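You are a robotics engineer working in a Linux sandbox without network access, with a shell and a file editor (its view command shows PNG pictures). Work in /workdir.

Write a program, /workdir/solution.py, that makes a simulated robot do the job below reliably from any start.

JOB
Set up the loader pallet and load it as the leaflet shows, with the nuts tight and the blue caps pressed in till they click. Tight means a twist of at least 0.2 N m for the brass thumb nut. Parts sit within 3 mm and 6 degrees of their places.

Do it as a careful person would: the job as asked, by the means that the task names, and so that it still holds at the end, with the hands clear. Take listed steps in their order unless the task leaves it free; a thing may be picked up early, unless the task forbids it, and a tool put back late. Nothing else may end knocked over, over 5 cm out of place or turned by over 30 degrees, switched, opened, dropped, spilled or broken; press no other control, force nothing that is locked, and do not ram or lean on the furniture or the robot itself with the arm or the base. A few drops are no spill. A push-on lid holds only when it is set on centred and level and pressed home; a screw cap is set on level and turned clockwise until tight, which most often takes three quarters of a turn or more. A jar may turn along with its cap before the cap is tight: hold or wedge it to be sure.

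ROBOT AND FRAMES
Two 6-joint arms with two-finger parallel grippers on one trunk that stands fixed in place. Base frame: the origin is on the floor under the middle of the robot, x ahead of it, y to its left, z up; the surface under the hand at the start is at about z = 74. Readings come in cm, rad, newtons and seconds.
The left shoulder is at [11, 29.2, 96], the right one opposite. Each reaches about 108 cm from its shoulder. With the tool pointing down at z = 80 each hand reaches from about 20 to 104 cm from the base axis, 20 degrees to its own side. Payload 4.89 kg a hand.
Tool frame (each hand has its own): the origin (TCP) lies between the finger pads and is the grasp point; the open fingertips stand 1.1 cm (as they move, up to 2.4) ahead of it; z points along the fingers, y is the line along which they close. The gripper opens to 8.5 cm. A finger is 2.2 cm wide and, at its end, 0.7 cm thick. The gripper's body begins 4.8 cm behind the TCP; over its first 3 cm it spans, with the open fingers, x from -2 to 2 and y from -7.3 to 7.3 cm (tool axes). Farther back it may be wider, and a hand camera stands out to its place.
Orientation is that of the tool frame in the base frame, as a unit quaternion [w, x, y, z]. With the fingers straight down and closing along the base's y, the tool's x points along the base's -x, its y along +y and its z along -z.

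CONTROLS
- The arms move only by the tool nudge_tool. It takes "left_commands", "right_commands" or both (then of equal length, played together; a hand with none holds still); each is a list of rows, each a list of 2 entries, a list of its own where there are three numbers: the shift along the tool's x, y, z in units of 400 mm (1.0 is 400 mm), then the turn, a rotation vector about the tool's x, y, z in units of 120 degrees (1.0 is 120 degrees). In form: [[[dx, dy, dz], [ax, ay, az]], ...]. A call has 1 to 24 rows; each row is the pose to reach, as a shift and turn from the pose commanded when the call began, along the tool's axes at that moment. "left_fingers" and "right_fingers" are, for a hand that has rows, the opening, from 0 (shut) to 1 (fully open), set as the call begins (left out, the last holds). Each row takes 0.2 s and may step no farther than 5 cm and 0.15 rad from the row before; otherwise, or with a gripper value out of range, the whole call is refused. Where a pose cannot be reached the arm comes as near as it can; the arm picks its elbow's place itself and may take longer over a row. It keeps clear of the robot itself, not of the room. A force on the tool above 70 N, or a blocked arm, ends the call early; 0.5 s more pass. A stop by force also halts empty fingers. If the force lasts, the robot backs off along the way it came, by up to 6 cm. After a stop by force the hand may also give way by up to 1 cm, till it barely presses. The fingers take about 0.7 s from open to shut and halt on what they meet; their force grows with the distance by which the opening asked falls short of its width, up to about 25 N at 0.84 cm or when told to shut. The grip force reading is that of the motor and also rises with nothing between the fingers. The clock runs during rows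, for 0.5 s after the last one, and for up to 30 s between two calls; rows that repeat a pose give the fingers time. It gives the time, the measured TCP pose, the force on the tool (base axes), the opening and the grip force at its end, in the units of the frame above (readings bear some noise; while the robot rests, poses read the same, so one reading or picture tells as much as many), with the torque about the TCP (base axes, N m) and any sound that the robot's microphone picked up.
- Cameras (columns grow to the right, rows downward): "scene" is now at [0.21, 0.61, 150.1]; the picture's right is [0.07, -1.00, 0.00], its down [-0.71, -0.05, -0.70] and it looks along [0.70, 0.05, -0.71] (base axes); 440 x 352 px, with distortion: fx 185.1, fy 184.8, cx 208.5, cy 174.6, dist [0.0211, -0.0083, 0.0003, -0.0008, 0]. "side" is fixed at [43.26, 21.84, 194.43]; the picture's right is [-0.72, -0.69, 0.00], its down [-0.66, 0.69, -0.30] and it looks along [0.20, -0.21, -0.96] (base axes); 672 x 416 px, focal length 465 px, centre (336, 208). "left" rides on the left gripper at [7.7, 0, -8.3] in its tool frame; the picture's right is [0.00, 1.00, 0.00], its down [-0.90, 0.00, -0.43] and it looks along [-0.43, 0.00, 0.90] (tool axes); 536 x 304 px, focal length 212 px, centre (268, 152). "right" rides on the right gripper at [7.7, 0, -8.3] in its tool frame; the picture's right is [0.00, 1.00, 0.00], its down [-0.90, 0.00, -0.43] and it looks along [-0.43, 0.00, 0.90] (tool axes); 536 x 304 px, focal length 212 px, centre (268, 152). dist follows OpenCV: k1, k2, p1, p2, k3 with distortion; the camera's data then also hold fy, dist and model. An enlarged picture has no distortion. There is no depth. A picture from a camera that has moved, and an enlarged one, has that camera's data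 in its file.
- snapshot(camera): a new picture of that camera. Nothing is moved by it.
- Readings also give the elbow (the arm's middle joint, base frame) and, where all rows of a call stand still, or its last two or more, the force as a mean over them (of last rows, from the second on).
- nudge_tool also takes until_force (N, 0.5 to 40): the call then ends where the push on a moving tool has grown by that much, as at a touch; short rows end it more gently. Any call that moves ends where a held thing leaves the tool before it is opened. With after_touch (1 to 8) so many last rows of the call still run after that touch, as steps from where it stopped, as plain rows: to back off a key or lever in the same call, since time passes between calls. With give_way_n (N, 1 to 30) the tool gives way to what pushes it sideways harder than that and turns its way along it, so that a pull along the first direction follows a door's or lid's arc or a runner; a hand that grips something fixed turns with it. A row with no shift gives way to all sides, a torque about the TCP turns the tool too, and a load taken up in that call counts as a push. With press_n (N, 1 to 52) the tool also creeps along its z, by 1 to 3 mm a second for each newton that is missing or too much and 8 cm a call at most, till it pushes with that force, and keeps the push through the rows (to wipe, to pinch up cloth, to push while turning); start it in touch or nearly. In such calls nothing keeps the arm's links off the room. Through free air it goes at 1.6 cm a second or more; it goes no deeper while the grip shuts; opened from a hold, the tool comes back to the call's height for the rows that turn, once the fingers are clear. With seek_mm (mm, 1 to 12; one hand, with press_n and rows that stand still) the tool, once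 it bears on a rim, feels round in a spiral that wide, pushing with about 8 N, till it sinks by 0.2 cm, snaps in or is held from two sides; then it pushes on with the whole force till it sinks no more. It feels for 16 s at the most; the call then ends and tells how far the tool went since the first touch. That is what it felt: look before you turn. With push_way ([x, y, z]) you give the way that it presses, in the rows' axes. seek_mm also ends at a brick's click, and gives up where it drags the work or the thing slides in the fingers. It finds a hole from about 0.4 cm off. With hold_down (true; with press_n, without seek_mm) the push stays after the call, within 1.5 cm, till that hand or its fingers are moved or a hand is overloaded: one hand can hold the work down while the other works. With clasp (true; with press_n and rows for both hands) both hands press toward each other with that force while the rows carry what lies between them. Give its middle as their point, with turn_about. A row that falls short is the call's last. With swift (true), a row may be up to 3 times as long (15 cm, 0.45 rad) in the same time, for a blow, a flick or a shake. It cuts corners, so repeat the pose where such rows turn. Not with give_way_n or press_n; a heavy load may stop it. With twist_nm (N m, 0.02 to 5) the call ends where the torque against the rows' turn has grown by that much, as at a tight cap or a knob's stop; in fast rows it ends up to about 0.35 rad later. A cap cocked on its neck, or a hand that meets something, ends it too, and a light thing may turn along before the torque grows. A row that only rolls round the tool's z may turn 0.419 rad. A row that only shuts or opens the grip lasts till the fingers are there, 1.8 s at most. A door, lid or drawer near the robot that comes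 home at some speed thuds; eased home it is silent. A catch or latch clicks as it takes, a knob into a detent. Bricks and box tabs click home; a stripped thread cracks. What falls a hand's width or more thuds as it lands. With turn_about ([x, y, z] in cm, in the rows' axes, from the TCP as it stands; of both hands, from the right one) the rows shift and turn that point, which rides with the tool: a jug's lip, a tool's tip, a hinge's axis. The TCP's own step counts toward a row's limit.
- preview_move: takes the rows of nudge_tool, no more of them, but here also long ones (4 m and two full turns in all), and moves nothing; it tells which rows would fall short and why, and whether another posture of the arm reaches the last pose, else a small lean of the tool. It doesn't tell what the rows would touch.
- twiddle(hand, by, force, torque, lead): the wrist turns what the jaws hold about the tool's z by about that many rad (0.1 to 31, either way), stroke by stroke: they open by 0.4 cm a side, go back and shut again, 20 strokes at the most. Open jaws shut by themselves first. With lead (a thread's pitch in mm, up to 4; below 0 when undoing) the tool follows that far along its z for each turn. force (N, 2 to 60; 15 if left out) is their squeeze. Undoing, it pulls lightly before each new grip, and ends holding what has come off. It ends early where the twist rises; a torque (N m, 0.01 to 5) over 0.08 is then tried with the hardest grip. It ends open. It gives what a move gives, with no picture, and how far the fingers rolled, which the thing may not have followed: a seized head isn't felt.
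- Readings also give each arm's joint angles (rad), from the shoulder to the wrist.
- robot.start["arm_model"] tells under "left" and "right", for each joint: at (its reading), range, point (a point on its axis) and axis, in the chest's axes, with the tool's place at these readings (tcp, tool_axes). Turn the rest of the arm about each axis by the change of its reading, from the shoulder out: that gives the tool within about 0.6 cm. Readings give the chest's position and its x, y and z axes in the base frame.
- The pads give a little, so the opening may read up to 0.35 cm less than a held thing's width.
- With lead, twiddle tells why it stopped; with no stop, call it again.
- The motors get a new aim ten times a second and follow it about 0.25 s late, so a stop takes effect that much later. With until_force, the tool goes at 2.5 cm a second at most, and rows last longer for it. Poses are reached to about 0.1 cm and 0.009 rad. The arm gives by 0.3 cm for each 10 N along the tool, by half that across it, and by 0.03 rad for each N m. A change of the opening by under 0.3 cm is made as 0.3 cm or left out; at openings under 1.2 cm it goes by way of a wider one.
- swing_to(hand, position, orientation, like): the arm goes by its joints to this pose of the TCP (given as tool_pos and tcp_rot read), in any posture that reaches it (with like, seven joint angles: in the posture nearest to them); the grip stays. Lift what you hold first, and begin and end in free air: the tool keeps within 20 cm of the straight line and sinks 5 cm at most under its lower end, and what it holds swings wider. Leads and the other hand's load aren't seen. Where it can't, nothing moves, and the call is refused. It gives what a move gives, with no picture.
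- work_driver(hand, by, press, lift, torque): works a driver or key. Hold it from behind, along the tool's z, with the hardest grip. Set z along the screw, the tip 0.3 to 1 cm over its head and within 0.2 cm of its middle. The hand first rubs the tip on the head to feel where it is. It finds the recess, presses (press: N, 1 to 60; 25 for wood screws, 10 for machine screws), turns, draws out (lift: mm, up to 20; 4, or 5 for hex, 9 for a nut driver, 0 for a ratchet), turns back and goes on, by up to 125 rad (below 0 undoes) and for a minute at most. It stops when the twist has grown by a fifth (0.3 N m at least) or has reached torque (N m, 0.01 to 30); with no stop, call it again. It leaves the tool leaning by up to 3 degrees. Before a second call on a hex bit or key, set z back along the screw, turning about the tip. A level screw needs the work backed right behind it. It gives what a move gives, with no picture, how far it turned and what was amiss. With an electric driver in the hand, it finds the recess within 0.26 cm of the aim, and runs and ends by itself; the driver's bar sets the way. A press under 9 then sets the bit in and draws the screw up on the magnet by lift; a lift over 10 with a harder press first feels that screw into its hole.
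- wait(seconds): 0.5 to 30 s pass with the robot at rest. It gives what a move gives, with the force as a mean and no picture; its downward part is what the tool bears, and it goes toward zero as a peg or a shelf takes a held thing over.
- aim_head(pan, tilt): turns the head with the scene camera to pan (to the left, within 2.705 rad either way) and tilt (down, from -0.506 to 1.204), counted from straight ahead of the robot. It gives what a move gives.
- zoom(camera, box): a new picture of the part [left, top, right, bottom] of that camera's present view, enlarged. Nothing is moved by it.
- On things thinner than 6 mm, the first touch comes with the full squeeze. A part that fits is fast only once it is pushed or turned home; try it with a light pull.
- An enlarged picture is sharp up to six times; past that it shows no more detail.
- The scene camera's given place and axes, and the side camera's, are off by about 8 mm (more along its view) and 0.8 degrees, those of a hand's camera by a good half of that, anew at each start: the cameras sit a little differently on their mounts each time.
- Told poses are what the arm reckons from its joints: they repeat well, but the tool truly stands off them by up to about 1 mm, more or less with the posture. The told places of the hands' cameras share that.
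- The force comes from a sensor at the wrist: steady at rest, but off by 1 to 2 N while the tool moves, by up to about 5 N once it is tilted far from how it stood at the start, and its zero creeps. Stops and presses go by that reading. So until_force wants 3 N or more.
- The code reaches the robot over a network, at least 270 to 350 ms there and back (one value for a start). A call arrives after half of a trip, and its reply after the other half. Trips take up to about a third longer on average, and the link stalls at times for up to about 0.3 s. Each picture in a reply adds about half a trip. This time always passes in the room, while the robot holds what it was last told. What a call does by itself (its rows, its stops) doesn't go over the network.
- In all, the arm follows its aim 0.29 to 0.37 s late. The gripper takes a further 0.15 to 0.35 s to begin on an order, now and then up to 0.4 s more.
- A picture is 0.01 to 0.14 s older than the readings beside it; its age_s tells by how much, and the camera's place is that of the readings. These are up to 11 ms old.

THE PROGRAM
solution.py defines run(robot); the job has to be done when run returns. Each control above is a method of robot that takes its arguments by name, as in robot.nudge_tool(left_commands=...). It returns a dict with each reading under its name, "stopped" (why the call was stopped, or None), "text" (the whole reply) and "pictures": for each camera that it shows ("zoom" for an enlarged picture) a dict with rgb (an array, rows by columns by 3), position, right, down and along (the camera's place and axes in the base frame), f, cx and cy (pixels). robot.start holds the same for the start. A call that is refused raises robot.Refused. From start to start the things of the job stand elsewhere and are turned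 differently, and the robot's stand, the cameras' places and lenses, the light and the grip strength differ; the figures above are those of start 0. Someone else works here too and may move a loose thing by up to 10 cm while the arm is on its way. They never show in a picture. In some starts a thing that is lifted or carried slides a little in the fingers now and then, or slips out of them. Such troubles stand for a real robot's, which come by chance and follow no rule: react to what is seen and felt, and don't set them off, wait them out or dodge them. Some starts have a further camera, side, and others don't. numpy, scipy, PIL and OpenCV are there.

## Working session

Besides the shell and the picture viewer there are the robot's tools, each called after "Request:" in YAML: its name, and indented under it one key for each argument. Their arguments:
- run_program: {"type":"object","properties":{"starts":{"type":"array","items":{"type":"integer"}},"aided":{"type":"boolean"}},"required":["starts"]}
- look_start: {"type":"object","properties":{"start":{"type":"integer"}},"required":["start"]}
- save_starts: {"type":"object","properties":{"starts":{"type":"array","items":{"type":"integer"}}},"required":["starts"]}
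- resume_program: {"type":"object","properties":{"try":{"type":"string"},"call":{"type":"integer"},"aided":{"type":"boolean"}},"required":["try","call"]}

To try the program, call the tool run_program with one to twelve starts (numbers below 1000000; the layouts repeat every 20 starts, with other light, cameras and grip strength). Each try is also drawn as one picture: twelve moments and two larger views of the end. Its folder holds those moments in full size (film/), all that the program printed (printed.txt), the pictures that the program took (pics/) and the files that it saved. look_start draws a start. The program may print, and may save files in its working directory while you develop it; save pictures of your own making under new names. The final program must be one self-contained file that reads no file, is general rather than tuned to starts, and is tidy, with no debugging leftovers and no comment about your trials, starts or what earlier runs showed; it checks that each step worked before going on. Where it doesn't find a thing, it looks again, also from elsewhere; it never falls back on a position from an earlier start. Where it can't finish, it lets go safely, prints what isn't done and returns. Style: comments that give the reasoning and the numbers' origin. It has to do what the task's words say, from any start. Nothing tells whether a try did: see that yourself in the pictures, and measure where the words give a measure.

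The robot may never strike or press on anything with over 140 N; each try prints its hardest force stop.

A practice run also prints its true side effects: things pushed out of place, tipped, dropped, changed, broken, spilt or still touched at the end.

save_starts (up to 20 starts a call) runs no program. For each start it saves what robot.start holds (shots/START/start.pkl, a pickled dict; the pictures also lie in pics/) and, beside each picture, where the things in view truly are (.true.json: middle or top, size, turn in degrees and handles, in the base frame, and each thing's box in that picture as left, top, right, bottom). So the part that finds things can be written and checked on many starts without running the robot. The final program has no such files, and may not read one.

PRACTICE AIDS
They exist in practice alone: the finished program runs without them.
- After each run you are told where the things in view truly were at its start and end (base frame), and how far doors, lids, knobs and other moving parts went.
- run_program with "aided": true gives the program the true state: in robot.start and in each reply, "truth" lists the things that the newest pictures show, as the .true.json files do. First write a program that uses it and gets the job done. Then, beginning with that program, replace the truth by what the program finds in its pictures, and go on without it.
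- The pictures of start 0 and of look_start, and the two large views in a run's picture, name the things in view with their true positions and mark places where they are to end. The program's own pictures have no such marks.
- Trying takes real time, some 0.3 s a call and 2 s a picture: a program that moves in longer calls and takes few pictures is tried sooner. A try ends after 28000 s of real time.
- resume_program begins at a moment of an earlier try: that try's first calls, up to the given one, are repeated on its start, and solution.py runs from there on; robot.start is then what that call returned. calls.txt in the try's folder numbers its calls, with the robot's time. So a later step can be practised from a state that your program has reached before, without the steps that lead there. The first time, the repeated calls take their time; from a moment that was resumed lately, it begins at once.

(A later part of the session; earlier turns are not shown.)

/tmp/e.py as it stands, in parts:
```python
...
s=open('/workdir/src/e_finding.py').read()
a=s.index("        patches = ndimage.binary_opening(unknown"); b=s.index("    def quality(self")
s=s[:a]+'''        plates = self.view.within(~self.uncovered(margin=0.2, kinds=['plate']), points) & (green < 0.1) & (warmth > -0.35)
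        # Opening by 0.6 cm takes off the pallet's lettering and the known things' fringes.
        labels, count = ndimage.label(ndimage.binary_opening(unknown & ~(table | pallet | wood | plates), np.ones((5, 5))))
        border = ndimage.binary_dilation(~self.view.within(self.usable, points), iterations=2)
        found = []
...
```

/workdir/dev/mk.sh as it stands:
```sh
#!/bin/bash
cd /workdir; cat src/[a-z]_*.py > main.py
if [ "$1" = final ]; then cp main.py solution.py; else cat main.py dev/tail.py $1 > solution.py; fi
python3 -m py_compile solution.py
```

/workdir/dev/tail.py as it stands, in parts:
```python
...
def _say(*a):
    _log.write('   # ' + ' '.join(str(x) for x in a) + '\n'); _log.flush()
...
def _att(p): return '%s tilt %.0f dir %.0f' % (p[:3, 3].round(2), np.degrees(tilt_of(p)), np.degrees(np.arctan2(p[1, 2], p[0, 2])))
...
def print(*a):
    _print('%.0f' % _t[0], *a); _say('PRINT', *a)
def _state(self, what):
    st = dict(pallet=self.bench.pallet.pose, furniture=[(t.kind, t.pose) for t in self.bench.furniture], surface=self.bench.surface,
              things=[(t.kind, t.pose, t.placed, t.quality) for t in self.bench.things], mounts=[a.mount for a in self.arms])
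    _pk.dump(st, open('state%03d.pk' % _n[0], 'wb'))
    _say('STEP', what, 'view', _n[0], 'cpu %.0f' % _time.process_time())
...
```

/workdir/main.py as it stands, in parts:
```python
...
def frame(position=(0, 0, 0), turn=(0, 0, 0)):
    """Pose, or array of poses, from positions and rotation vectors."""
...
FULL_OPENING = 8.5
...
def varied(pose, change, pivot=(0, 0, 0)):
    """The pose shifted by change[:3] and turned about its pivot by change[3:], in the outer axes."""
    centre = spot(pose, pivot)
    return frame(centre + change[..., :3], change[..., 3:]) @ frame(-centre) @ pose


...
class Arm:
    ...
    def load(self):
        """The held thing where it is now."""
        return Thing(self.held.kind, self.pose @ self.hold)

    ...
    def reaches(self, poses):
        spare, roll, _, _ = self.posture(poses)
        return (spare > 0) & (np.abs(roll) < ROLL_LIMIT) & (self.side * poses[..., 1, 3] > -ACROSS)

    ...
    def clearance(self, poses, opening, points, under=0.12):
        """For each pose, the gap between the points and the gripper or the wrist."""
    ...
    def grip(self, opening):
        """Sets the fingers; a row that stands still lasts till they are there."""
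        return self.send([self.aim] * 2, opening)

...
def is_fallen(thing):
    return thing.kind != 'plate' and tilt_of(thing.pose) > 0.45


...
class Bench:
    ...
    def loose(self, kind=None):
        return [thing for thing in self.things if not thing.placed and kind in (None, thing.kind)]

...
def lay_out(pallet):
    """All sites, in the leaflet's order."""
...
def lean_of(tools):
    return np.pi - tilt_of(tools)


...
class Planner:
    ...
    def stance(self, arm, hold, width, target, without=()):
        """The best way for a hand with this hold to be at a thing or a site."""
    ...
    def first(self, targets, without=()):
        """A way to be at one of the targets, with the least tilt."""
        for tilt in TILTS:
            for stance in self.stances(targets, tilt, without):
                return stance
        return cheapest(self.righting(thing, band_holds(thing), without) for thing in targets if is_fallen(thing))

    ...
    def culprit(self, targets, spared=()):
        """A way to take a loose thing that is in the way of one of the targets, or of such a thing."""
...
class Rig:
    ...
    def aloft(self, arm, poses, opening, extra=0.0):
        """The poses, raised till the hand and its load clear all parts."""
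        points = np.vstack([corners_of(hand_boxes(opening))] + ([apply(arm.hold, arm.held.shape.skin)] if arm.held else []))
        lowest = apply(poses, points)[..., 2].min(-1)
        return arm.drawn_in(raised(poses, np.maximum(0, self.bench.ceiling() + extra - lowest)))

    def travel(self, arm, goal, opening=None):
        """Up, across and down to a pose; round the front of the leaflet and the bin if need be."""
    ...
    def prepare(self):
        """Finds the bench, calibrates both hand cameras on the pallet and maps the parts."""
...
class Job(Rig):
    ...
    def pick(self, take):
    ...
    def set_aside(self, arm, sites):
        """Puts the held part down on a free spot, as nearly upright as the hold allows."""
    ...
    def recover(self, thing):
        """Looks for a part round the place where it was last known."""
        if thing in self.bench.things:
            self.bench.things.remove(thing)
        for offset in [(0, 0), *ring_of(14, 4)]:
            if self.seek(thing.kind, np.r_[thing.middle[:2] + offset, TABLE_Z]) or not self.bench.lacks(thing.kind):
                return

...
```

```bash
cd /workdir; cat > dev/x_drop.py <<'E'


# ---- test only: let parts fall askew on purpose, and see whether they are found and stood up
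def _drop(self, arm, rng, most=0.95):
    for _ in range(200):
        pose = varied(arm.aim @ frame(turn=(0, rng.choice([-1, 1]) * rng.uniform(0.55, 1) * most, 0)), np.r_[rng.uniform(-7, 7, 2), 0, 0, 0, rng.uniform(-2, 2)])
        pose = self.aloft(arm, pose, FULL_OPENING)
        if arm.reaches(pose) and lean_of(pose) < 1.0 and arm.clearance(pose[None], FULL_OPENING, self.bench.furniture_points, 3)[0] > 2.5:
            break
    self.travel(arm, pose)
    _say('DROP', arm.held.kind, _att(arm.load.pose))
    arm.grip(FULL_OPENING); arm.grip(0)

def _work(self):
    self.prepare()
    self.sites, self.planner = lay_out(self.bench.pallet.pose), Planner(self.bench, self.arms)
    rng = np.random.default_rng(int(abs(sum(self.robot.start['left_tool_pos'])) * 100))
    for kind in list(rng.permutation(['spacer', 'nut', 'cap', 'hub', 'blank', 'marker'])) * ROUNDS:
        kind = str(kind); sites = [s for s in self.sites if s.kind == kind]; count = len(self.bench.loose(kind)); dropped = False
        for it in range(12):
            _state(self, kind); self.stance = None
            try:
                held = [a for a in self.arms if a.held]; fallen = [t for t in self.bench.loose(kind) if is_fallen(t)]
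                if held and not dropped:
                    dropped = True; _drop(self, held[0], rng)
                elif held: self.set_aside(held[0], sites)
                elif self.strayed: self.recover(self.strayed[-1]); self.strayed.pop()
                elif len(self.bench.loose(kind)) < count: print('RESULT', kind, 'not found'); break
                elif not dropped:
                    things = self.bench.loose(kind); take = self.planner.first([things[i] for i in rng.permutation(len(things))[:2]])
                    if not take: break
                    self.pick(take)
                elif fallen:
                    take = self.planner.first(fallen) or self.planner.culprit(fallen)
                    if not take: print('RESULT', kind, 'no way to take', _att(fallen[0].pose)); self.bench.furniture_points; break
                    self.pick(take)
                else: print('RESULT', kind, 'upright after', it); break
            except (Trouble, self.robot.Refused) as trouble:
                print(trouble)
                if isinstance(trouble, Lost): self.strayed.append(trouble.thing)
                elif self.stance: self.planner.failed.append(self.stance.tool)
        else: print('RESULT', kind, 'too long')
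Job.work = _work
Job.report = lambda self: None
ROUNDS = 1
E
dev/mk.sh dev/x_drop.py
```

```text
(no output)
```

Request:
run_program:
  starts: [0,1,2,3,5,6]
  aided: true

```text
start 0: the program ran to its end; ended at 828 s after 275 calls; force stops 0; side effects: lp hub2 on the floor; picture: runs/016_start0/film.png
truly, at the start (base frame, cm): plate spacer middle [62.2, 45.6, 74.8], turned 7.0 degrees; plate spacer middle [67.1, 23.7, 74.8], turned 174.0 degrees; plate spacer middle [96.5, 35.9, 74.8], turned 52.0 degrees; plate spacer middle [61.1, 35.8, 74.7], turned 92.0 degrees; pocket plate middle [63.8, 45.5, 76.0], turned -113.0 degrees; pocket plate middle [59.9, -21.7, 76.5], turned -80.0 degrees; cast blank middle [84.8, 24.3, 77.7], turned -99.0 degrees; finished hub middle [91.1, -24.2, 77.6], turned -26.0 degrees; cast blank middle [100.3, 27.2, 77.7], turned -14.0 degrees; finished hub middle [91.0, -34.0, 77.6], turned 81.0 degrees; cast blank middle [85.7, 42.0, 77.7], turned -91.0 degrees; finished hub middle [82.9, -44.1, 77.6], turned 92.0 degrees; yellow lot marker middle [63.0, -43.7, 76.9], turned 95.0 degrees; brass thumb nut middle [93.2, 40.3, 74.8], turned -87.0 degrees; brass thumb nut middle [63.9, 3.9, 74.8], turned 88.0 degrees; brass thumb nut middle [92.3, 52.8, 74.8], turned 81.0 degrees
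truly, at the end (base frame, cm): plate spacer middle [62.2, 45.6, 74.8], turned 7.0 degrees; plate spacer middle [72.8, 29.1, 74.8], turned -131.0 degrees; plate spacer middle [96.5, 35.9, 74.8], turned 52.0 degrees; pocket plate middle [63.8, 45.5, 76.0], turned -113.0 degrees; pocket plate middle [59.9, -21.7, 76.5], turned -80.0 degrees; cast blank middle [84.8, 24.3, 77.7], turned -99.0 degrees; finished hub middle [91.1, -24.2, 77.6], turned -26.0 degrees; cast blank middle [100.3, 27.2, 77.7], turned -14.0 degrees; finished hub middle [91.0, -34.0, 77.6], turned 81.0 degrees; cast blank middle [73.8, -32.0, 77.7], turned -16.0 degrees; finished hub middle [106.3, -37.7, 3.4], turned 60.0 degrees; yellow lot marker middle [63.9, -45.9, 75.2], turned 39.0 degrees; brass thumb nut middle [93.2, 40.3, 74.8], turned -87.0 degrees; brass thumb nut middle [100.4, -36.6, 75.3], turned -114.0 degrees; brass thumb nut middle [92.3, 52.8, 74.8], turned 81.0 degrees; brass thumb nut middle [79.2, 45.4, 74.8], turned -44.0 degrees
197 a spacer has left the fingers
212 RESULT spacer upright after 3
243 a marker has left the fingers
288 there is no room to put down a marker
323 RESULT marker no way to take [ 62.02 -43.7   75.18] tilt 90 dir -50
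358 a blank has left the fingers
411 RESULT blank upright after 5
432 a nut has left the fingers
600 RESULT nut no way to take [101.15 -37.    75.36] tilt 90 dir 156
638 a cap has left the fingers
763 RESULT cap upright after 9
791 a hub has left the fingers
820 RESULT hub not found

start 1: the program ran to its end; ended at 726 s after 246 calls; force stops 0; side effects: none; picture: runs/016_start1/film.png
truly, at the start (base frame, cm): plate spacer middle [62.3, 33.5, 74.8], turned 170.0 degrees; plate spacer middle [52.0, 41.7, 74.8], turned 26.0 degrees; plate spacer middle [89.6, 28.3, 74.8], turned 95.0 degrees; plate spacer middle [93.8, 24.5, 74.8], turned 110.0 degrees; pocket plate middle [48.6, 28.1, 75.9], turned 115.0 degrees; pocket plate middle [59.9, -9.1, 76.3], turned -156.0 degrees; cast blank middle [76.2, 19.2, 77.7], turned 132.0 degrees; finished hub middle [85.0, -56.1, 77.6], turned 174.0 degrees; cast blank middle [74.1, 31.2, 77.7], turned -116.0 degrees; finished hub middle [57.9, -34.3, 77.6], turned -32.0 degrees; cast blank middle [73.6, 45.7, 77.7], turned 41.0 degrees; finished hub middle [54.8, -47.2, 77.6], turned -62.0 degrees; yellow lot marker middle [72.0, -29.6, 76.9], turned 76.0 degrees; brass thumb nut middle [81.1, 10.7, 74.8], turned -158.0 degrees; brass thumb nut middle [63.9, 42.5, 74.8], turned 162.0 degrees; brass thumb nut middle [67.0, 22.5, 74.8], turned -101.0 degrees
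truly, at the end (base frame, cm): plate spacer middle [62.3, 33.5, 74.8], turned 170.0 degrees; plate spacer middle [54.7, 45.9, 74.8], turned 43.0 degrees; plate spacer middle [89.6, 28.3, 74.8], turned 95.0 degrees; plate spacer middle [93.8, 24.5, 74.8], turned 110.0 degrees; pocket plate middle [48.6, 28.1, 75.9], turned 115.0 degrees; pocket plate middle [59.9, -9.1, 76.3], turned -156.0 degrees; cast blank middle [76.2, 19.2, 77.7], turned 132.0 degrees; finished hub middle [85.0, -56.1, 77.6], turned 174.0 degrees; cast blank middle [68.8, 51.9, 77.7], turned -98.0 degrees; finished hub middle [57.9, -34.3, 77.6], turned -32.0 degrees; cast blank middle [77.9, 45.3, 77.7], turned -145.0 degrees; finished hub middle [51.9, -43.6, 77.6], turned 178.0 degrees; yellow lot marker middle [69.6, -40.5, 75.9], turned 128.0 degrees; brass thumb nut middle [81.1, 10.7, 74.8], turned -158.0 degrees; brass thumb nut middle [63.9, 42.8, 74.8], turned 162.0 degrees; brass thumb nut middle [67.0, 22.5, 74.8], turned -101.0 degrees
191 a hub has left the fingers
210 RESULT hub upright after 3
236 a marker has left the fingers
270 a marker has gone from its place
291 RESULT marker no way to take [ 67.82 -38.46  75.16] tilt 81 dir -49
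327 a blank has left the fingers
416 RESULT blank upright after 6
445 a cap has left the fingers
504 a marker does not show where it stands
520 RESULT cap no way to take [ 70.49 -35.72  74.89] tilt 66 dir -157
569 a spacer has left the fingers
583 RESULT spacer upright after 3
610 a nut has left the fingers
715 RESULT nut upright after 8

start 2: the program ran to its end; ended at 622 s after 212 calls; force stops 0; side effects: none; picture: runs/016_start2/film.png
truly, at the start (base frame, cm): plate spacer middle [71.0, 46.9, 74.8], turned -72.0 degrees; plate spacer middle [82.4, 14.4, 74.8], turned -22.0 degrees; plate spacer middle [87.1, 14.3, 74.8], turned 136.0 degrees; plate spacer middle [91.1, 23.7, 74.8], turned 89.0 degrees; pocket plate middle [52.8, 14.6, 76.1], turned -94.0 degrees; pocket plate middle [56.4, -27.0, 76.5], turned -85.0 degrees; cast blank middle [80.0, 21.2, 77.7], turned -95.0 degrees; finished hub middle [77.5, -30.0, 77.6], turned -54.0 degrees; cast blank middle [84.2, 48.2, 77.7], turned 42.0 degrees; finished hub middle [96.9, -41.2, 77.6], turned -148.0 degrees; cast blank middle [70.8, 22.5, 77.7], turned -7.0 degrees; finished hub middle [80.3, -43.3, 77.6], turned 7.0 degrees; yellow lot marker middle [60.2, -48.9, 76.9], turned -1.0 degrees; brass thumb nut middle [51.3, -7.3, 74.8], turned -173.0 degrees; brass thumb nut middle [63.5, 39.2, 74.8], turned 153.0 degrees; brass thumb nut middle [66.2, 33.7, 74.8], turned 61.0 degrees
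truly, at the end (base frame, cm): plate spacer middle [78.4, 32.9, 74.7], turned -39.0 degrees; plate spacer middle [82.4, 14.4, 74.8], turned -22.0 degrees; plate spacer middle [87.1, 14.3, 74.8], turned 136.0 degrees; plate spacer middle [91.1, 23.7, 74.8], turned 89.0 degrees; pocket plate middle [52.8, 14.6, 76.1], turned -94.0 degrees; pocket plate middle [56.4, -27.0, 76.5], turned -85.0 degrees; cast blank middle [80.0, 21.2, 77.7], turned -95.0 degrees; finished hub middle [77.5, -30.0, 77.6], turned -54.0 degrees; cast blank middle [87.8, 36.9, 77.7], turned 12.0 degrees; finished hub middle [96.9, -41.2, 77.6], turned -148.0 degrees; cast blank middle [70.8, 22.5, 77.7], turned -7.0 degrees; finished hub middle [73.1, -45.4, 77.6], turned 11.0 degrees; yellow lot marker middle [53.5, -49.1, 76.9], turned 124.0 degrees; brass thumb nut middle [51.3, -7.3, 74.8], turned -173.0 degrees; brass thumb nut middle [63.5, 39.2, 74.8], turned 153.0 degrees; brass thumb nut middle [67.6, 39.9, 75.2], turned 64.0 degrees
201 a marker has left the fingers
254 RESULT marker upright after 3
289 a blank has left the fingers
304 RESULT blank upright after 3
331 a nut has left the fingers
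348 RESULT nut no way to take [67.81 40.52 74.77] tilt 53 dir -104
382 a hub has left the fingers
399 RESULT hub upright after 3
430 a spacer has left the fingers
501 RESULT spacer upright after 6
534 a cap has left the fingers
614 RESULT cap upright after 6

start 3: the program ran to its end; ended at 729 s after 252 calls; force stops 0; side effects: none; picture: runs/016_start3/film.png
truly, at the start (base frame, cm): plate spacer middle [68.0, 17.9, 74.8], turned -39.0 degrees; plate spacer middle [55.1, 36.4, 74.8], turned -172.0 degrees; plate spacer middle [78.8, 42.0, 74.8], turned -46.0 degrees; plate spacer middle [76.4, 35.7, 74.8], turned -23.0 degrees; pocket plate middle [45.6, 11.6, 76.5], turned 80.0 degrees; pocket plate middle [47.7, -22.0, 76.5], turned -95.0 degrees; cast blank middle [47.5, 40.7, 77.7], turned 104.0 degrees; finished hub middle [75.8, -30.2, 77.6], turned -147.0 degrees; cast blank middle [70.4, 27.0, 77.7], turned -98.0 degrees; finished hub middle [78.4, -51.2, 77.6], turned 78.0 degrees; cast blank middle [59.4, 48.9, 77.7], turned -103.0 degrees; finished hub middle [52.3, -48.2, 77.6], turned -2.0 degrees; yellow lot marker middle [62.9, -46.7, 76.9], turned 180.0 degrees; brass thumb nut middle [73.8, 16.8, 74.8], turned 4.0 degrees; brass thumb nut middle [59.2, 29.3, 74.8], turned -104.0 degrees; brass thumb nut middle [59.5, 19.4, 74.8], turned 174.0 degrees
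truly, at the end (base frame, cm): plate spacer middle [66.1, -32.1, 74.7], turned -24.0 degrees; plate spacer middle [55.1, 36.4, 74.8], turned -172.0 degrees; plate spacer middle [78.8, 42.0, 74.8], turned -46.0 degrees; plate spacer middle [76.4, 35.7, 74.8], turned -23.0 degrees; pocket plate middle [45.6, 11.6, 76.5], turned 80.0 degrees; pocket plate middle [47.7, -22.0, 76.5], turned -95.0 degrees; cast blank middle [47.5, 40.7, 77.7], turned 104.0 degrees; finished hub middle [75.8, -30.2, 77.6], turned -147.0 degrees; cast blank middle [71.6, 25.0, 77.7], turned -115.0 degrees; finished hub middle [85.4, -45.5, 77.6], turned 175.0 degrees; cast blank middle [59.4, 48.9, 77.7], turned -103.0 degrees; finished hub middle [52.3, -48.2, 77.6], turned -2.0 degrees; yellow lot marker middle [62.8, -41.2, 75.2], turned -16.0 degrees; brass thumb nut middle [73.8, 16.8, 74.8], turned 4.0 degrees; brass thumb nut middle [63.7, 34.9, 74.8], turned -88.0 degrees; brass thumb nut middle [59.5, 19.4, 74.8], turned 174.0 degrees
189 a hub has left the fingers
203 RESULT hub upright after 3
231 a cap has left the fingers
327 RESULT cap upright after 7
348 a marker has left the fingers
361 RESULT marker no way to take [ 62.06 -43.88  75.18] tilt 90 dir 74
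392 a nut was missed by the fingers
426 a nut has left the fingers
443 RESULT nut upright after 5
471 a spacer has left the fingers
604 RESULT spacer upright after 8
637 a blank has left the fingers
719 RESULT blank upright after 6

start 5: the program ran to its end; ended at 671 s after 226 calls; force stops 0; side effects: none; picture: runs/016_start5/film.png
truly, at the start (base frame, cm): plate spacer middle [77.7, 40.1, 74.8], turned -93.0 degrees; plate spacer middle [69.3, 24.9, 74.8], turned -111.0 degrees; plate spacer middle [90.6, 24.7, 74.8], turned 31.0 degrees; plate spacer middle [70.0, 34.8, 74.8], turned -122.0 degrees; pocket plate middle [60.5, 23.7, 76.5], turned -87.0 degrees; pocket plate middle [63.3, -12.8, 76.5], turned 99.0 degrees; cast blank middle [77.9, 24.2, 77.7], turned 86.0 degrees; finished hub middle [87.9, -32.1, 77.6], turned -23.0 degrees; cast blank middle [84.8, 36.3, 77.7], turned -81.0 degrees; finished hub middle [103.5, -37.8, 77.6], turned 164.0 degrees; cast blank middle [92.0, 17.0, 77.7], turned 10.0 degrees; finished hub middle [82.2, -48.1, 77.6], turned 153.0 degrees; yellow lot marker middle [82.8, -24.1, 76.9], turned 21.0 degrees; brass thumb nut middle [97.6, 37.4, 74.8], turned -72.0 degrees; brass thumb nut middle [101.6, 24.3, 74.8], turned 123.0 degrees; brass thumb nut middle [84.0, 48.4, 74.8], turned 94.0 degrees
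truly, at the end (base frame, cm): plate spacer middle [77.7, 40.1, 74.8], turned -93.0 degrees; plate spacer middle [69.3, 24.9, 74.8], turned -111.0 degrees; plate spacer middle [85.3, 18.9, 74.7], turned -23.0 degrees; plate spacer middle [70.0, 34.8, 74.8], turned -122.0 degrees; pocket plate middle [60.5, 23.7, 76.5], turned -87.0 degrees; pocket plate middle [63.4, -12.0, 76.1], turned 97.0 degrees; cast blank middle [80.7, 26.7, 77.7], turned 143.0 degrees; finished hub middle [61.4, -35.2, 77.4], turned 105.0 degrees; cast blank middle [84.8, 36.3, 77.7], turned -81.0 degrees; finished hub middle [103.5, -37.8, 77.6], turned 164.0 degrees; cast blank middle [92.0, 17.0, 77.7], turned 10.0 degrees; finished hub middle [82.2, -48.1, 77.6], turned 153.0 degrees; yellow lot marker middle [76.6, -39.5, 75.2], turned 59.0 degrees; brass thumb nut middle [96.2, 35.9, 74.8], turned 9.0 degrees; brass thumb nut middle [101.6, 24.3, 74.8], turned 123.0 degrees; brass thumb nut middle [84.0, 48.4, 74.8], turned 94.0 degrees
204 a spacer has left the fingers
220 RESULT spacer upright after 3
248 a nut has left the fingers
267 RESULT nut upright after 3
302 a hub has left the fingers
332 RESULT hub not found
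357 a marker has left the fingers
387 RESULT marker not found
421 a blank has left the fingers
438 RESULT blank upright after 3
471 a cap has left the fingers
509 a cap is not where the fingers went down
549 a cap is not where the fingers went down
588 a cap is not where the fingers went down
624 a cap is not where the fingers went down
664 a cap is not where the fingers went down
664 RESULT cap too long

start 6: the program ran to its end; ended at 667 s after 224 calls; force stops 0; side effects: none; picture: runs/016_start6/film.png
truly, at the start (base frame, cm): plate spacer middle [73.3, 51.1, 74.8], turned -91.0 degrees; plate spacer middle [86.2, 19.1, 74.8], turned 50.0 degrees; plate spacer middle [68.1, 34.0, 74.8], turned -77.0 degrees; plate spacer middle [93.2, 24.2, 74.8], turned -18.0 degrees; pocket plate middle [58.6, 12.2, 76.5], turned -86.0 degrees; pocket plate middle [60.6, -20.9, 76.5], turned -94.0 degrees; cast blank middle [80.0, 37.1, 77.7], turned -107.0 degrees; finished hub middle [86.9, -31.0, 77.6], turned 2.0 degrees; cast blank middle [60.7, 36.2, 77.7], turned 111.0 degrees; finished hub middle [73.5, -31.3, 77.6], turned -73.0 degrees; cast blank middle [90.6, 36.3, 77.7], turned 32.0 degrees; finished hub middle [75.9, -56.6, 77.6], turned 26.0 degrees; yellow lot marker middle [66.7, -43.6, 76.9], turned -80.0 degrees; brass thumb nut middle [80.7, 19.6, 74.8], turned -97.0 degrees; brass thumb nut middle [73.7, 27.1, 74.8], turned 36.0 degrees; brass thumb nut middle [83.0, 27.2, 74.8], turned 58.0 degrees
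truly, at the end (base frame, cm): plate spacer middle [73.3, 51.1, 74.8], turned -91.0 degrees; plate spacer middle [86.2, 19.1, 74.8], turned 50.0 degrees; plate spacer middle [68.1, 34.0, 74.8], turned -77.0 degrees; plate spacer middle [88.0, 28.4, 74.8], turned -125.0 degrees; pocket plate middle [58.6, 12.2, 76.5], turned -86.0 degrees; pocket plate middle [60.6, -20.9, 76.5], turned -94.0 degrees; cast blank middle [96.7, 23.8, 77.7], turned 4.0 degrees; finished hub middle [81.1, 26.5, 77.6], turned 54.0 degrees; cast blank middle [60.7, 36.2, 77.7], turned 111.0 degrees; finished hub middle [73.4, -31.3, 77.6], turned -72.0 degrees; cast blank middle [90.6, 36.3, 77.7], turned 32.0 degrees; finished hub middle [75.9, -56.6, 77.6], turned 26.0 degrees; yellow lot marker middle [69.7, -34.1, 76.9], turned 94.0 degrees; brass thumb nut middle [80.7, 19.6, 74.8], turned -97.0 degrees; brass thumb nut middle [73.7, 27.1, 74.8], turned 36.0 degrees; brass thumb nut middle [74.5, 32.9, 74.8], turned 105.0 degrees
205 a nut has left the fingers
219 RESULT nut upright after 3
250 a spacer has left the fingers
265 RESULT spacer upright after 3
295 a marker has left the fingers
312 RESULT marker upright after 3
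341 a hub has left the fingers
408 RESULT hub upright after 5
441 a blank has left the fingers
551 RESULT blank upright after 6
584 a cap has left the fingers
661 RESULT cap upright after 5
```

```bash
cd /workdir; for s in 0 1 2; do echo == $s; grep '#' runs/016_start$s/moves.txt | grep -v 'STEP' | cut -c6-150; done
```

```text
== 0
PICK spacer left cost 0.02 [67.06 23.76 74.  ] tilt 0 dir 22 lean 0 width 2.0 bbbccchhhmnnnnppsss
DROP spacer [71.68 28.45 83.64] tilt 43 dir 29
PRINT a spacer has left the fingers
IDENT 042_examine spacer at [72.77 29.1  74.75] -> [72.73 29.09 73.99] tilt 1 dir 33 score 0.80 cpu 5
PRINT RESULT spacer upright after 3
PICK marker right cost 0.04 [ 62.94 -43.77  74.  ] tilt 0 dir 3 lean 0 width 0.4 bbbccchhhmnnnnppsss
DROP marker [ 63.68 -38.2   83.78] tilt 39 dir 20
PRINT a marker has left the fingers
STRAY 046_look marker [ 70.42 -38.54  75.6 ] 0.57
IDENT 047_examine marker at [ 70.42 -38.54  75.6 ] -> [ 67.4  -38.76  75.04] tilt 83 dir 2 score 0.57 cpu 9
PICK marker right cost 4.69 [ 67.38 -38.76  75.19] tilt 90 dir 2 lean 14 width 2.4 bbbccchhhmnnnnppsss
REST marker ('[ 94.12 -44.45  75.08] tilt 66 dir 10', 'lean 10 cost 0.01') cpu 1
HOLD 050_set_aside marker [-0.69 -0.   -0.48  0.01 57.08  0.  ] [0.18 0.53]
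PRINT there is no room to put down a marker
REST marker ('[ 61.55 -43.32  77.34] tilt 123 dir -50', 'lean 10 cost 0.03') cpu 3
HOLD 051_set_aside marker [-0.02 -0.03 -0.    0.    0.   -0.  ] [0.47 0.46]
STRAY 053_look marker [ 64.04 -46.14  75.6 ] 0.57
IDENT 054_examine marker at [ 64.04 -46.14  75.6 ] -> [ 62.02 -43.7   75.2 ] tilt 92 dir -50 score 0.64 cpu 8
PRINT RESULT marker no way to take [ 62.02 -43.7   75.18] tilt 90 dir -50
PICK blank left cost 0.00 [85.71 41.96 74.  ] tilt 0 dir 50 lean 0 width 3.3 bbbccchhhmnnnnppsss
DROP blank [73.62 41.48 84.42] tilt 41 dir 9
PRINT a blank has left the fingers
STRAY 058_look blank [73.55 35.45 76.68] 0.72
IDENT 059_examine blank at [73.55 35.45 76.68] -> [75.04 37.73 76.04] tilt 66 dir -122 score 0.57 cpu 6
PICK blank left cost 0.62 [75.04 37.73 76.08] tilt 66 dir -122 lean 34 width 6.7 bbbccchhhmnnnnppsss
REST blank ('[ 73.92 -31.98  74.  ] tilt 0 dir 0', 'lean 32 cost 0.36') cpu 1
HOLD 062_set_aside blank [ 0.02 -0.03  0.22 -0.06 -0.88 -0.  ] [0.41 0.84]
PRINT RESULT blank upright after 5
PICK nut left cost 0.00 [63.85  3.92 74.  ] tilt 0 dir -47 lean 0 width 2.7 bbbccchhhmnnnnppsss
DROP nut [63.01  5.22 84.15] tilt 51 dir -160
PRINT a nut has left the fingers
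STRAY 065_look nut [60.41 12.63 75.09] 0.59
IDENT 066_examine nut at [60.41 12.63 75.09] -> [61.28 11.88 74.96] tilt 92 dir 155 score 0.54 cpu 6
PICK nut left cost 5.82 [61.28 11.88 75.36] tilt 90 dir 155 lean 3 width 1.6 bbbccchhhmnnnnppsss
REST nut ('[60.65  1.22 75.34] tilt 90 dir -85', 'lean 27 cost 0.06') cpu 6
HOLD 069_set_aside nut [-0.51 -0.05  0.59  0.51 21.87  0.1 ] [0.27 0.56]
STRAY 071_look nut [60.63  0.34 75.09] 0.59
IDENT 072_examine nut at [60.63  0.34 75.09] -> [60.6   1.18 75.34] tilt 90 dir -84 score 0.63 cpu 8
PICK nut right cost 5.96 [60.6   1.18 75.36] tilt 90 dir -84 lean 3 width 1.6 bbbccchhhmnnnnppsss
REST nut ('[101.05 -37.1   75.35] tilt 90 dir 156', 'lean 48 cost 0.04') cpu 7
HOLD 075_set_aside nut [ 0.16  0.03  0.   -0.    0.   -0.  ] [0.51 0.55]
STRAY 077_look nut [100.3  -36.6   75.09] 0.50
IDENT 078_examine nut at [100.3  -36.6   75.09] -> [101.15 -37.    75.27] tilt 91 dir 156 score 0.68 cpu 7
PRINT RESULT nut no way to take [101.15 -37.    75.36] tilt 90 dir 156
PICK cap right cost 0.00 [ 75.65 -45.76  74.  ] tilt 0 dir 2 lean 0 width 1.4 bbbccchhhmnnnnppsss
DROP cap [ 75.5  -44.68  83.53] tilt 33 dir 74
PRINT a cap has left the fingers
IDENT 083_examine cap at [ 73.33 -49.68  75.45] -> [ 73.32 -49.69  76.87] tilt 177 dir 54 score 0.79 cpu 5
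PICK cap right cost 4.57 [ 73.37 -49.63  76.9 ] tilt 180 dir 54 lean 41 width 3.0 bbbccchhhmnnnnppsss
REST cap ('[ 93.97 -45.38  75.48] tilt 90 dir 76', 'lean 49 cost 0.09') cpu 2
HOLD 086_set_aside cap [ 0.01  0.01 -0.    0.   -0.   -0.  ] [0.62 0.61]
IDENT 089_examine cap at [ 94.2  -44.28  75.45] -> [ 93.88 -45.97  74.89] tilt 66 dir 76 score 0.72 cpu 5
PICK cap right cost 0.74 [ 93.88 -45.97  74.9 ] tilt 66 dir 76 lean 21 width 3.0 bbbccchhhmnnnnppsss
REST cap ('[60.73  7.38 74.15] tilt 10 dir 93', 'lean 36 cost 0.08') cpu 1
HOLD 092_set_aside cap [ 0.08  0.03  0.    0.   -0.   -0.  ] [0.46 0.57]
IDENT 095_examine cap at [60.77  7.41 75.45] -> [60.79  7.36 74.14] tilt 2 dir 45 score 0.82 cpu 6
PRINT RESULT cap upright after 9
PICK hub right cost 0.00 [ 82.8  -44.07  74.  ] tilt 0 dir -158 lean 0 width 3.2 bbbccchhhmnnnnppsss
DROP hub [ 87.81 -39.78  84.21] tilt 32 dir 135
PRINT a hub has left the fingers
PRINT RESULT hub not found
== 1
PICK hub right cost 0.00 [ 54.76 -47.18  74.  ] tilt 0 dir -63 lean 0 width 3.2 bbbccchhhmnnnnppssss
DROP hub [ 50.99 -46.18  84.14] tilt 30 dir 93
PRINT a hub has left the fingers
IDENT 042_examine hub at [ 51.9  -43.64  77.6 ] -> [ 51.99 -43.58  73.86] tilt 1 dir -142 score 0.75 cpu 6
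PRINT RESULT hub upright after 3
PICK marker right cost 0.00 [ 72.04 -29.67  74.  ] tilt 0 dir 28 lean 0 width 0.4 bbbccchhhmnnnnppssss
DROP marker [ 63.64 -33.23  83.81] tilt 43 dir -52
PRINT a marker has left the fingers
IDENT 047_examine marker at [ 69.18 -39.23  76.9 ] -> [ 67.86 -38.45  75.15] tilt 74 dir -48 score 0.48 cpu 9
PICK marker right cost 1.21 [ 67.86 -38.45  75.15] tilt 74 dir -48 lean 0 width 2.4 bbbccchhhmnnnnppssss
PRINT a marker has gone from its place
STRAY 051_look marker [ 68.79 -39.53  75.6 ] 0.25
IDENT 052_examine marker at [ 68.79 -39.53  75.6 ] -> [ 67.82 -38.46  75.36] tilt 81 dir -49 score 0.40 cpu 9
PRINT RESULT marker no way to take [ 67.82 -38.46  75.16] tilt 81 dir -49
PICK blank left cost 0.00 [73.75 45.62 74.  ] tilt 0 dir -72 lean 0 width 3.3 bbbccchhhmnnnnppssss
DROP blank [73.44 37.39 84.46] tilt 40 dir 31
PRINT a blank has left the fingers
STRAY 062_look blank [63.58 38.38 76.68] 0.67
IDENT 063_examine blank at [63.58 38.38 76.68] -> [66.41 38.99 78.53] tilt 114 dir -170 score 0.66 cpu 6
PICK blank left cost 1.42 [66.41 38.99 78.49] tilt 114 dir -170 lean 41 width 6.7 bbbccchhhmnnnnppssss
REST blank ('[77.61 44.51 74.78] tilt 20 dir -111', 'lean 54 cost 0.02') cpu 0
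HOLD 066_set_aside blank [ 0.01  0.    0.    0.   -0.    0.  ] [0.73 0.73]
IDENT 069_examine blank at [77.88 45.19 77.65] -> [77.92 45.23 73.94] tilt 0 dir 153 score 0.76 cpu 5
PRINT RESULT blank upright after 6
PICK cap right cost 0.00 [ 79.84 -30.22  74.  ] tilt 0 dir -171 lean 0 width 1.4 bbbccchhhmnnnnppssss
DROP cap [ 72.09 -35.23  83.5 ] tilt 31 dir 37
PRINT a cap has left the fingers
STRAY 073_look cap [ 69.43 -36.27  75.18] 0.90
IDENT 074_examine cap at [ 69.43 -36.27  75.18] -> [ 70.49 -35.72  74.89] tilt 66 dir -157 score 0.73 cpu 6
PICK cap right cost 5.80 [ 70.49 -35.72  74.89] tilt 66 dir -157 lean 41 width 3.0 bbbccchhhnnnnppssss
PICK marker right cost 0.03 [ 68.56 -39.07  74.  ] tilt 0 dir 57 lean 0 width 0.4 bbbccchhhmnnnnppssss
PRINT a marker does not show where it stands
STRAY 081_look marker [ 68.79 -39.57  75.6 ] 0.24
IDENT 082_examine marker at [ 68.79 -39.57  75.6 ] -> [ 68.07 -38.55  75.15] tilt 63 dir -57 score 0.41 cpu 10
PRINT RESULT cap no way to take [ 70.49 -35.72  74.89] tilt 66 dir -157
PICK spacer left cost 0.00 [52.05 41.63 74.  ] tilt 0 dir -129 lean 0 width 2.0 bbbccchhhmnnnnppssss
DROP spacer [53.67 46.15 83.73] tilt 48 dir -17
PRINT a spacer has left the fingers
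IDENT 087_examine spacer at [54.73 45.79 74.75] -> [54.74 45.82 73.98] tilt 1 dir 159 score 0.81 cpu 6
PRINT RESULT spacer upright after 3
PICK nut left cost 0.00 [63.   29.15 74.  ] tilt 0 dir -46 lean 0 width 2.7 bbbccchhhmnnnnppssss
DROP nut [67.45 34.17 83.61] tilt 37 dir 179
PRINT a nut has left the fingers
IDENT 092_examine nut at [71.59 34.36 74.8 ] -> [71.58 34.32 75.43] tilt 176 dir 76 score 0.73 cpu 7
PICK blank left cost 0.00 [74.1  31.04 74.  ] tilt 0 dir 125 lean 0 width 3.3 bbbccchhhmnnnnppssss
REST blank ('[68.77 51.74 74.  ] tilt 0 dir 0', 'lean 0 cost 0.00') cpu 0
HOLD 095_set_aside blank [ 0.09  0.    0.   -0.   -0.    0.  ] [0.54 0.61]
PICK nut left cost 5.10 [71.59 34.37 75.6 ] tilt 180 dir 76 lean 48 width 2.7 bbbccchhhmnnnnppssss
REST nut ('[49.21 -0.38 75.7 ] tilt 105 dir -62', 'lean 27 cost 0.09') cpu 2
HOLD 097_set_aside nut [ 0.01 -0.01  0.    0.    0.    0.  ] [0.66 0.67]
IDENT 100_examine nut at [48.49  1.61 74.8 ] -> [48.49  1.6  73.95] tilt 0 dir -115 score 0.69 cpu 7
PRINT RESULT nut upright after 8
== 2
PICK marker right cost 0.02 [ 60.25 -48.91  74.  ] tilt 0 dir -101 lean 0 width 0.4 bbbccchhhmnnnnppssss
DROP marker [ 58.57 -56.51  83.89] tilt 49 dir 124
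PRINT a marker has left the fingers
STRAY 041_look marker [ 53.01 -48.25  75.6 ] 0.25
IDENT 042_examine marker at [ 53.01 -48.25  75.6 ] -> [ 53.49 -48.07  73.54] tilt 1 dir -62 score 0.24 cpu 10
IDENT 048_examine marker at [ 53.2  -49.86  76.9 ] -> [ 54.67 -48.55  78.59] tilt 89 dir -154 score 0.32 cpu 9
PRINT RESULT marker upright after 3
PICK blank left cost 0.00 [84.26 48.21 74.  ] tilt 0 dir -144 lean 0 width 3.3 bbbccchhhmnnnnppssss
DROP blank [87.31 37.61 84.79] tilt 54 dir 126
PRINT a blank has left the fingers
IDENT 053_examine blank at [87.85 37.01 77.65] -> [87.91 37.02 73.91] tilt 0 dir -172 score 0.71 cpu 5
PRINT RESULT blank upright after 3
PICK nut left cost 0.00 [66.26 33.85 74.  ] tilt 0 dir -31 lean 0 width 2.7 bbbccchhhmnnnppssss
DROP nut [67.71 40.45 84.09] tilt 50 dir -103
PRINT a nut has left the fingers
STRAY 057_look nut [67.64 39.77 75.09] 0.74
IDENT 058_examine nut at [67.64 39.77 75.09] -> [67.81 40.52 74.77] tilt 53 dir -104 score 0.60 cpu 5
PRINT RESULT nut no way to take [67.81 40.52 74.77] tilt 53 dir -104
PICK hub right cost 0.00 [ 80.36 -43.3   74.  ] tilt 0 dir -32 lean 0 width 3.2 bbbccchhhmnnnppssss
DROP hub [ 75.99 -43.91  84.32] tilt 36 dir 28
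PRINT a hub has left the fingers
IDENT 063_examine hub at [ 73.22 -45.44  77.6 ] -> [ 73.31 -45.35  73.63] tilt 1 dir -155 score 0.72 cpu 6
PRINT RESULT hub upright after 3
PICK spacer left cost 0.00 [71.03 46.95 74.  ] tilt 0 dir 136 lean 0 width 2.0 bbbccchhhmnnnppssss
DROP spacer [70.55 51.07 83.67] tilt 42 dir -117
PRINT a spacer has left the fingers
STRAY 067_look spacer [72.67 54.1  74.8 ] 0.31
IDENT 068_examine spacer at [72.67 54.1  74.8 ] -> [72.67 54.59 74.94] tilt 88 dir -122 score 0.55 cpu 4
PICK spacer left cost 1.36 [72.67 54.59 74.99] tilt 90 dir -122 lean 14 width 2.0 bbbccchhhmnnnppssss
REST spacer ('[78.44 32.98 74.48] tilt 29 dir -70', 'lean 48 cost 0.03') cpu 0
HOLD 071_set_aside spacer [ 0.07  0.    0.   -0.    0.    0.  ] [0.53 0.58]
IDENT 074_examine spacer at [78.46 32.93 74.75] -> [78.46 32.9  73.97] tilt 1 dir -155 score 0.78 cpu 6
PRINT RESULT spacer upright after 6
PICK cap right cost 0.00 [ 67.45 -32.58  74.  ] tilt 0 dir -130 lean 0 width 1.4 bbbccchhhmnnnppssss
DROP cap [ 62.96 -33.89  83.54] tilt 35 dir 174
PRINT a cap has left the fingers
STRAY 078_look cap [ 70.07 -36.21  75.18] 0.90
IDENT 079_examine cap at [ 70.07 -36.21  75.18] -> [ 70.18 -35.04  74.82] tilt 67 dir -100 score 0.75 cpu 5
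PICK cap right cost 0.78 [ 70.18 -35.04  74.92] tilt 67 dir -100 lean 14 width 3.0 bbbccchhhmnnnppssss
REST cap ('[63.92 30.29 74.15] tilt 10 dir -12', 'lean 43 cost 0.32') cpu 1
HOLD 082_set_aside cap [0.03 0.02 0.   0.   0.   0.  ] [0.78 0.79]
IDENT 085_examine cap at [63.78 30.43 75.45] -> [63.76 30.45 74.08] tilt 1 dir 19 score 0.84 cpu 5
PRINT RESULT cap upright after 6
```

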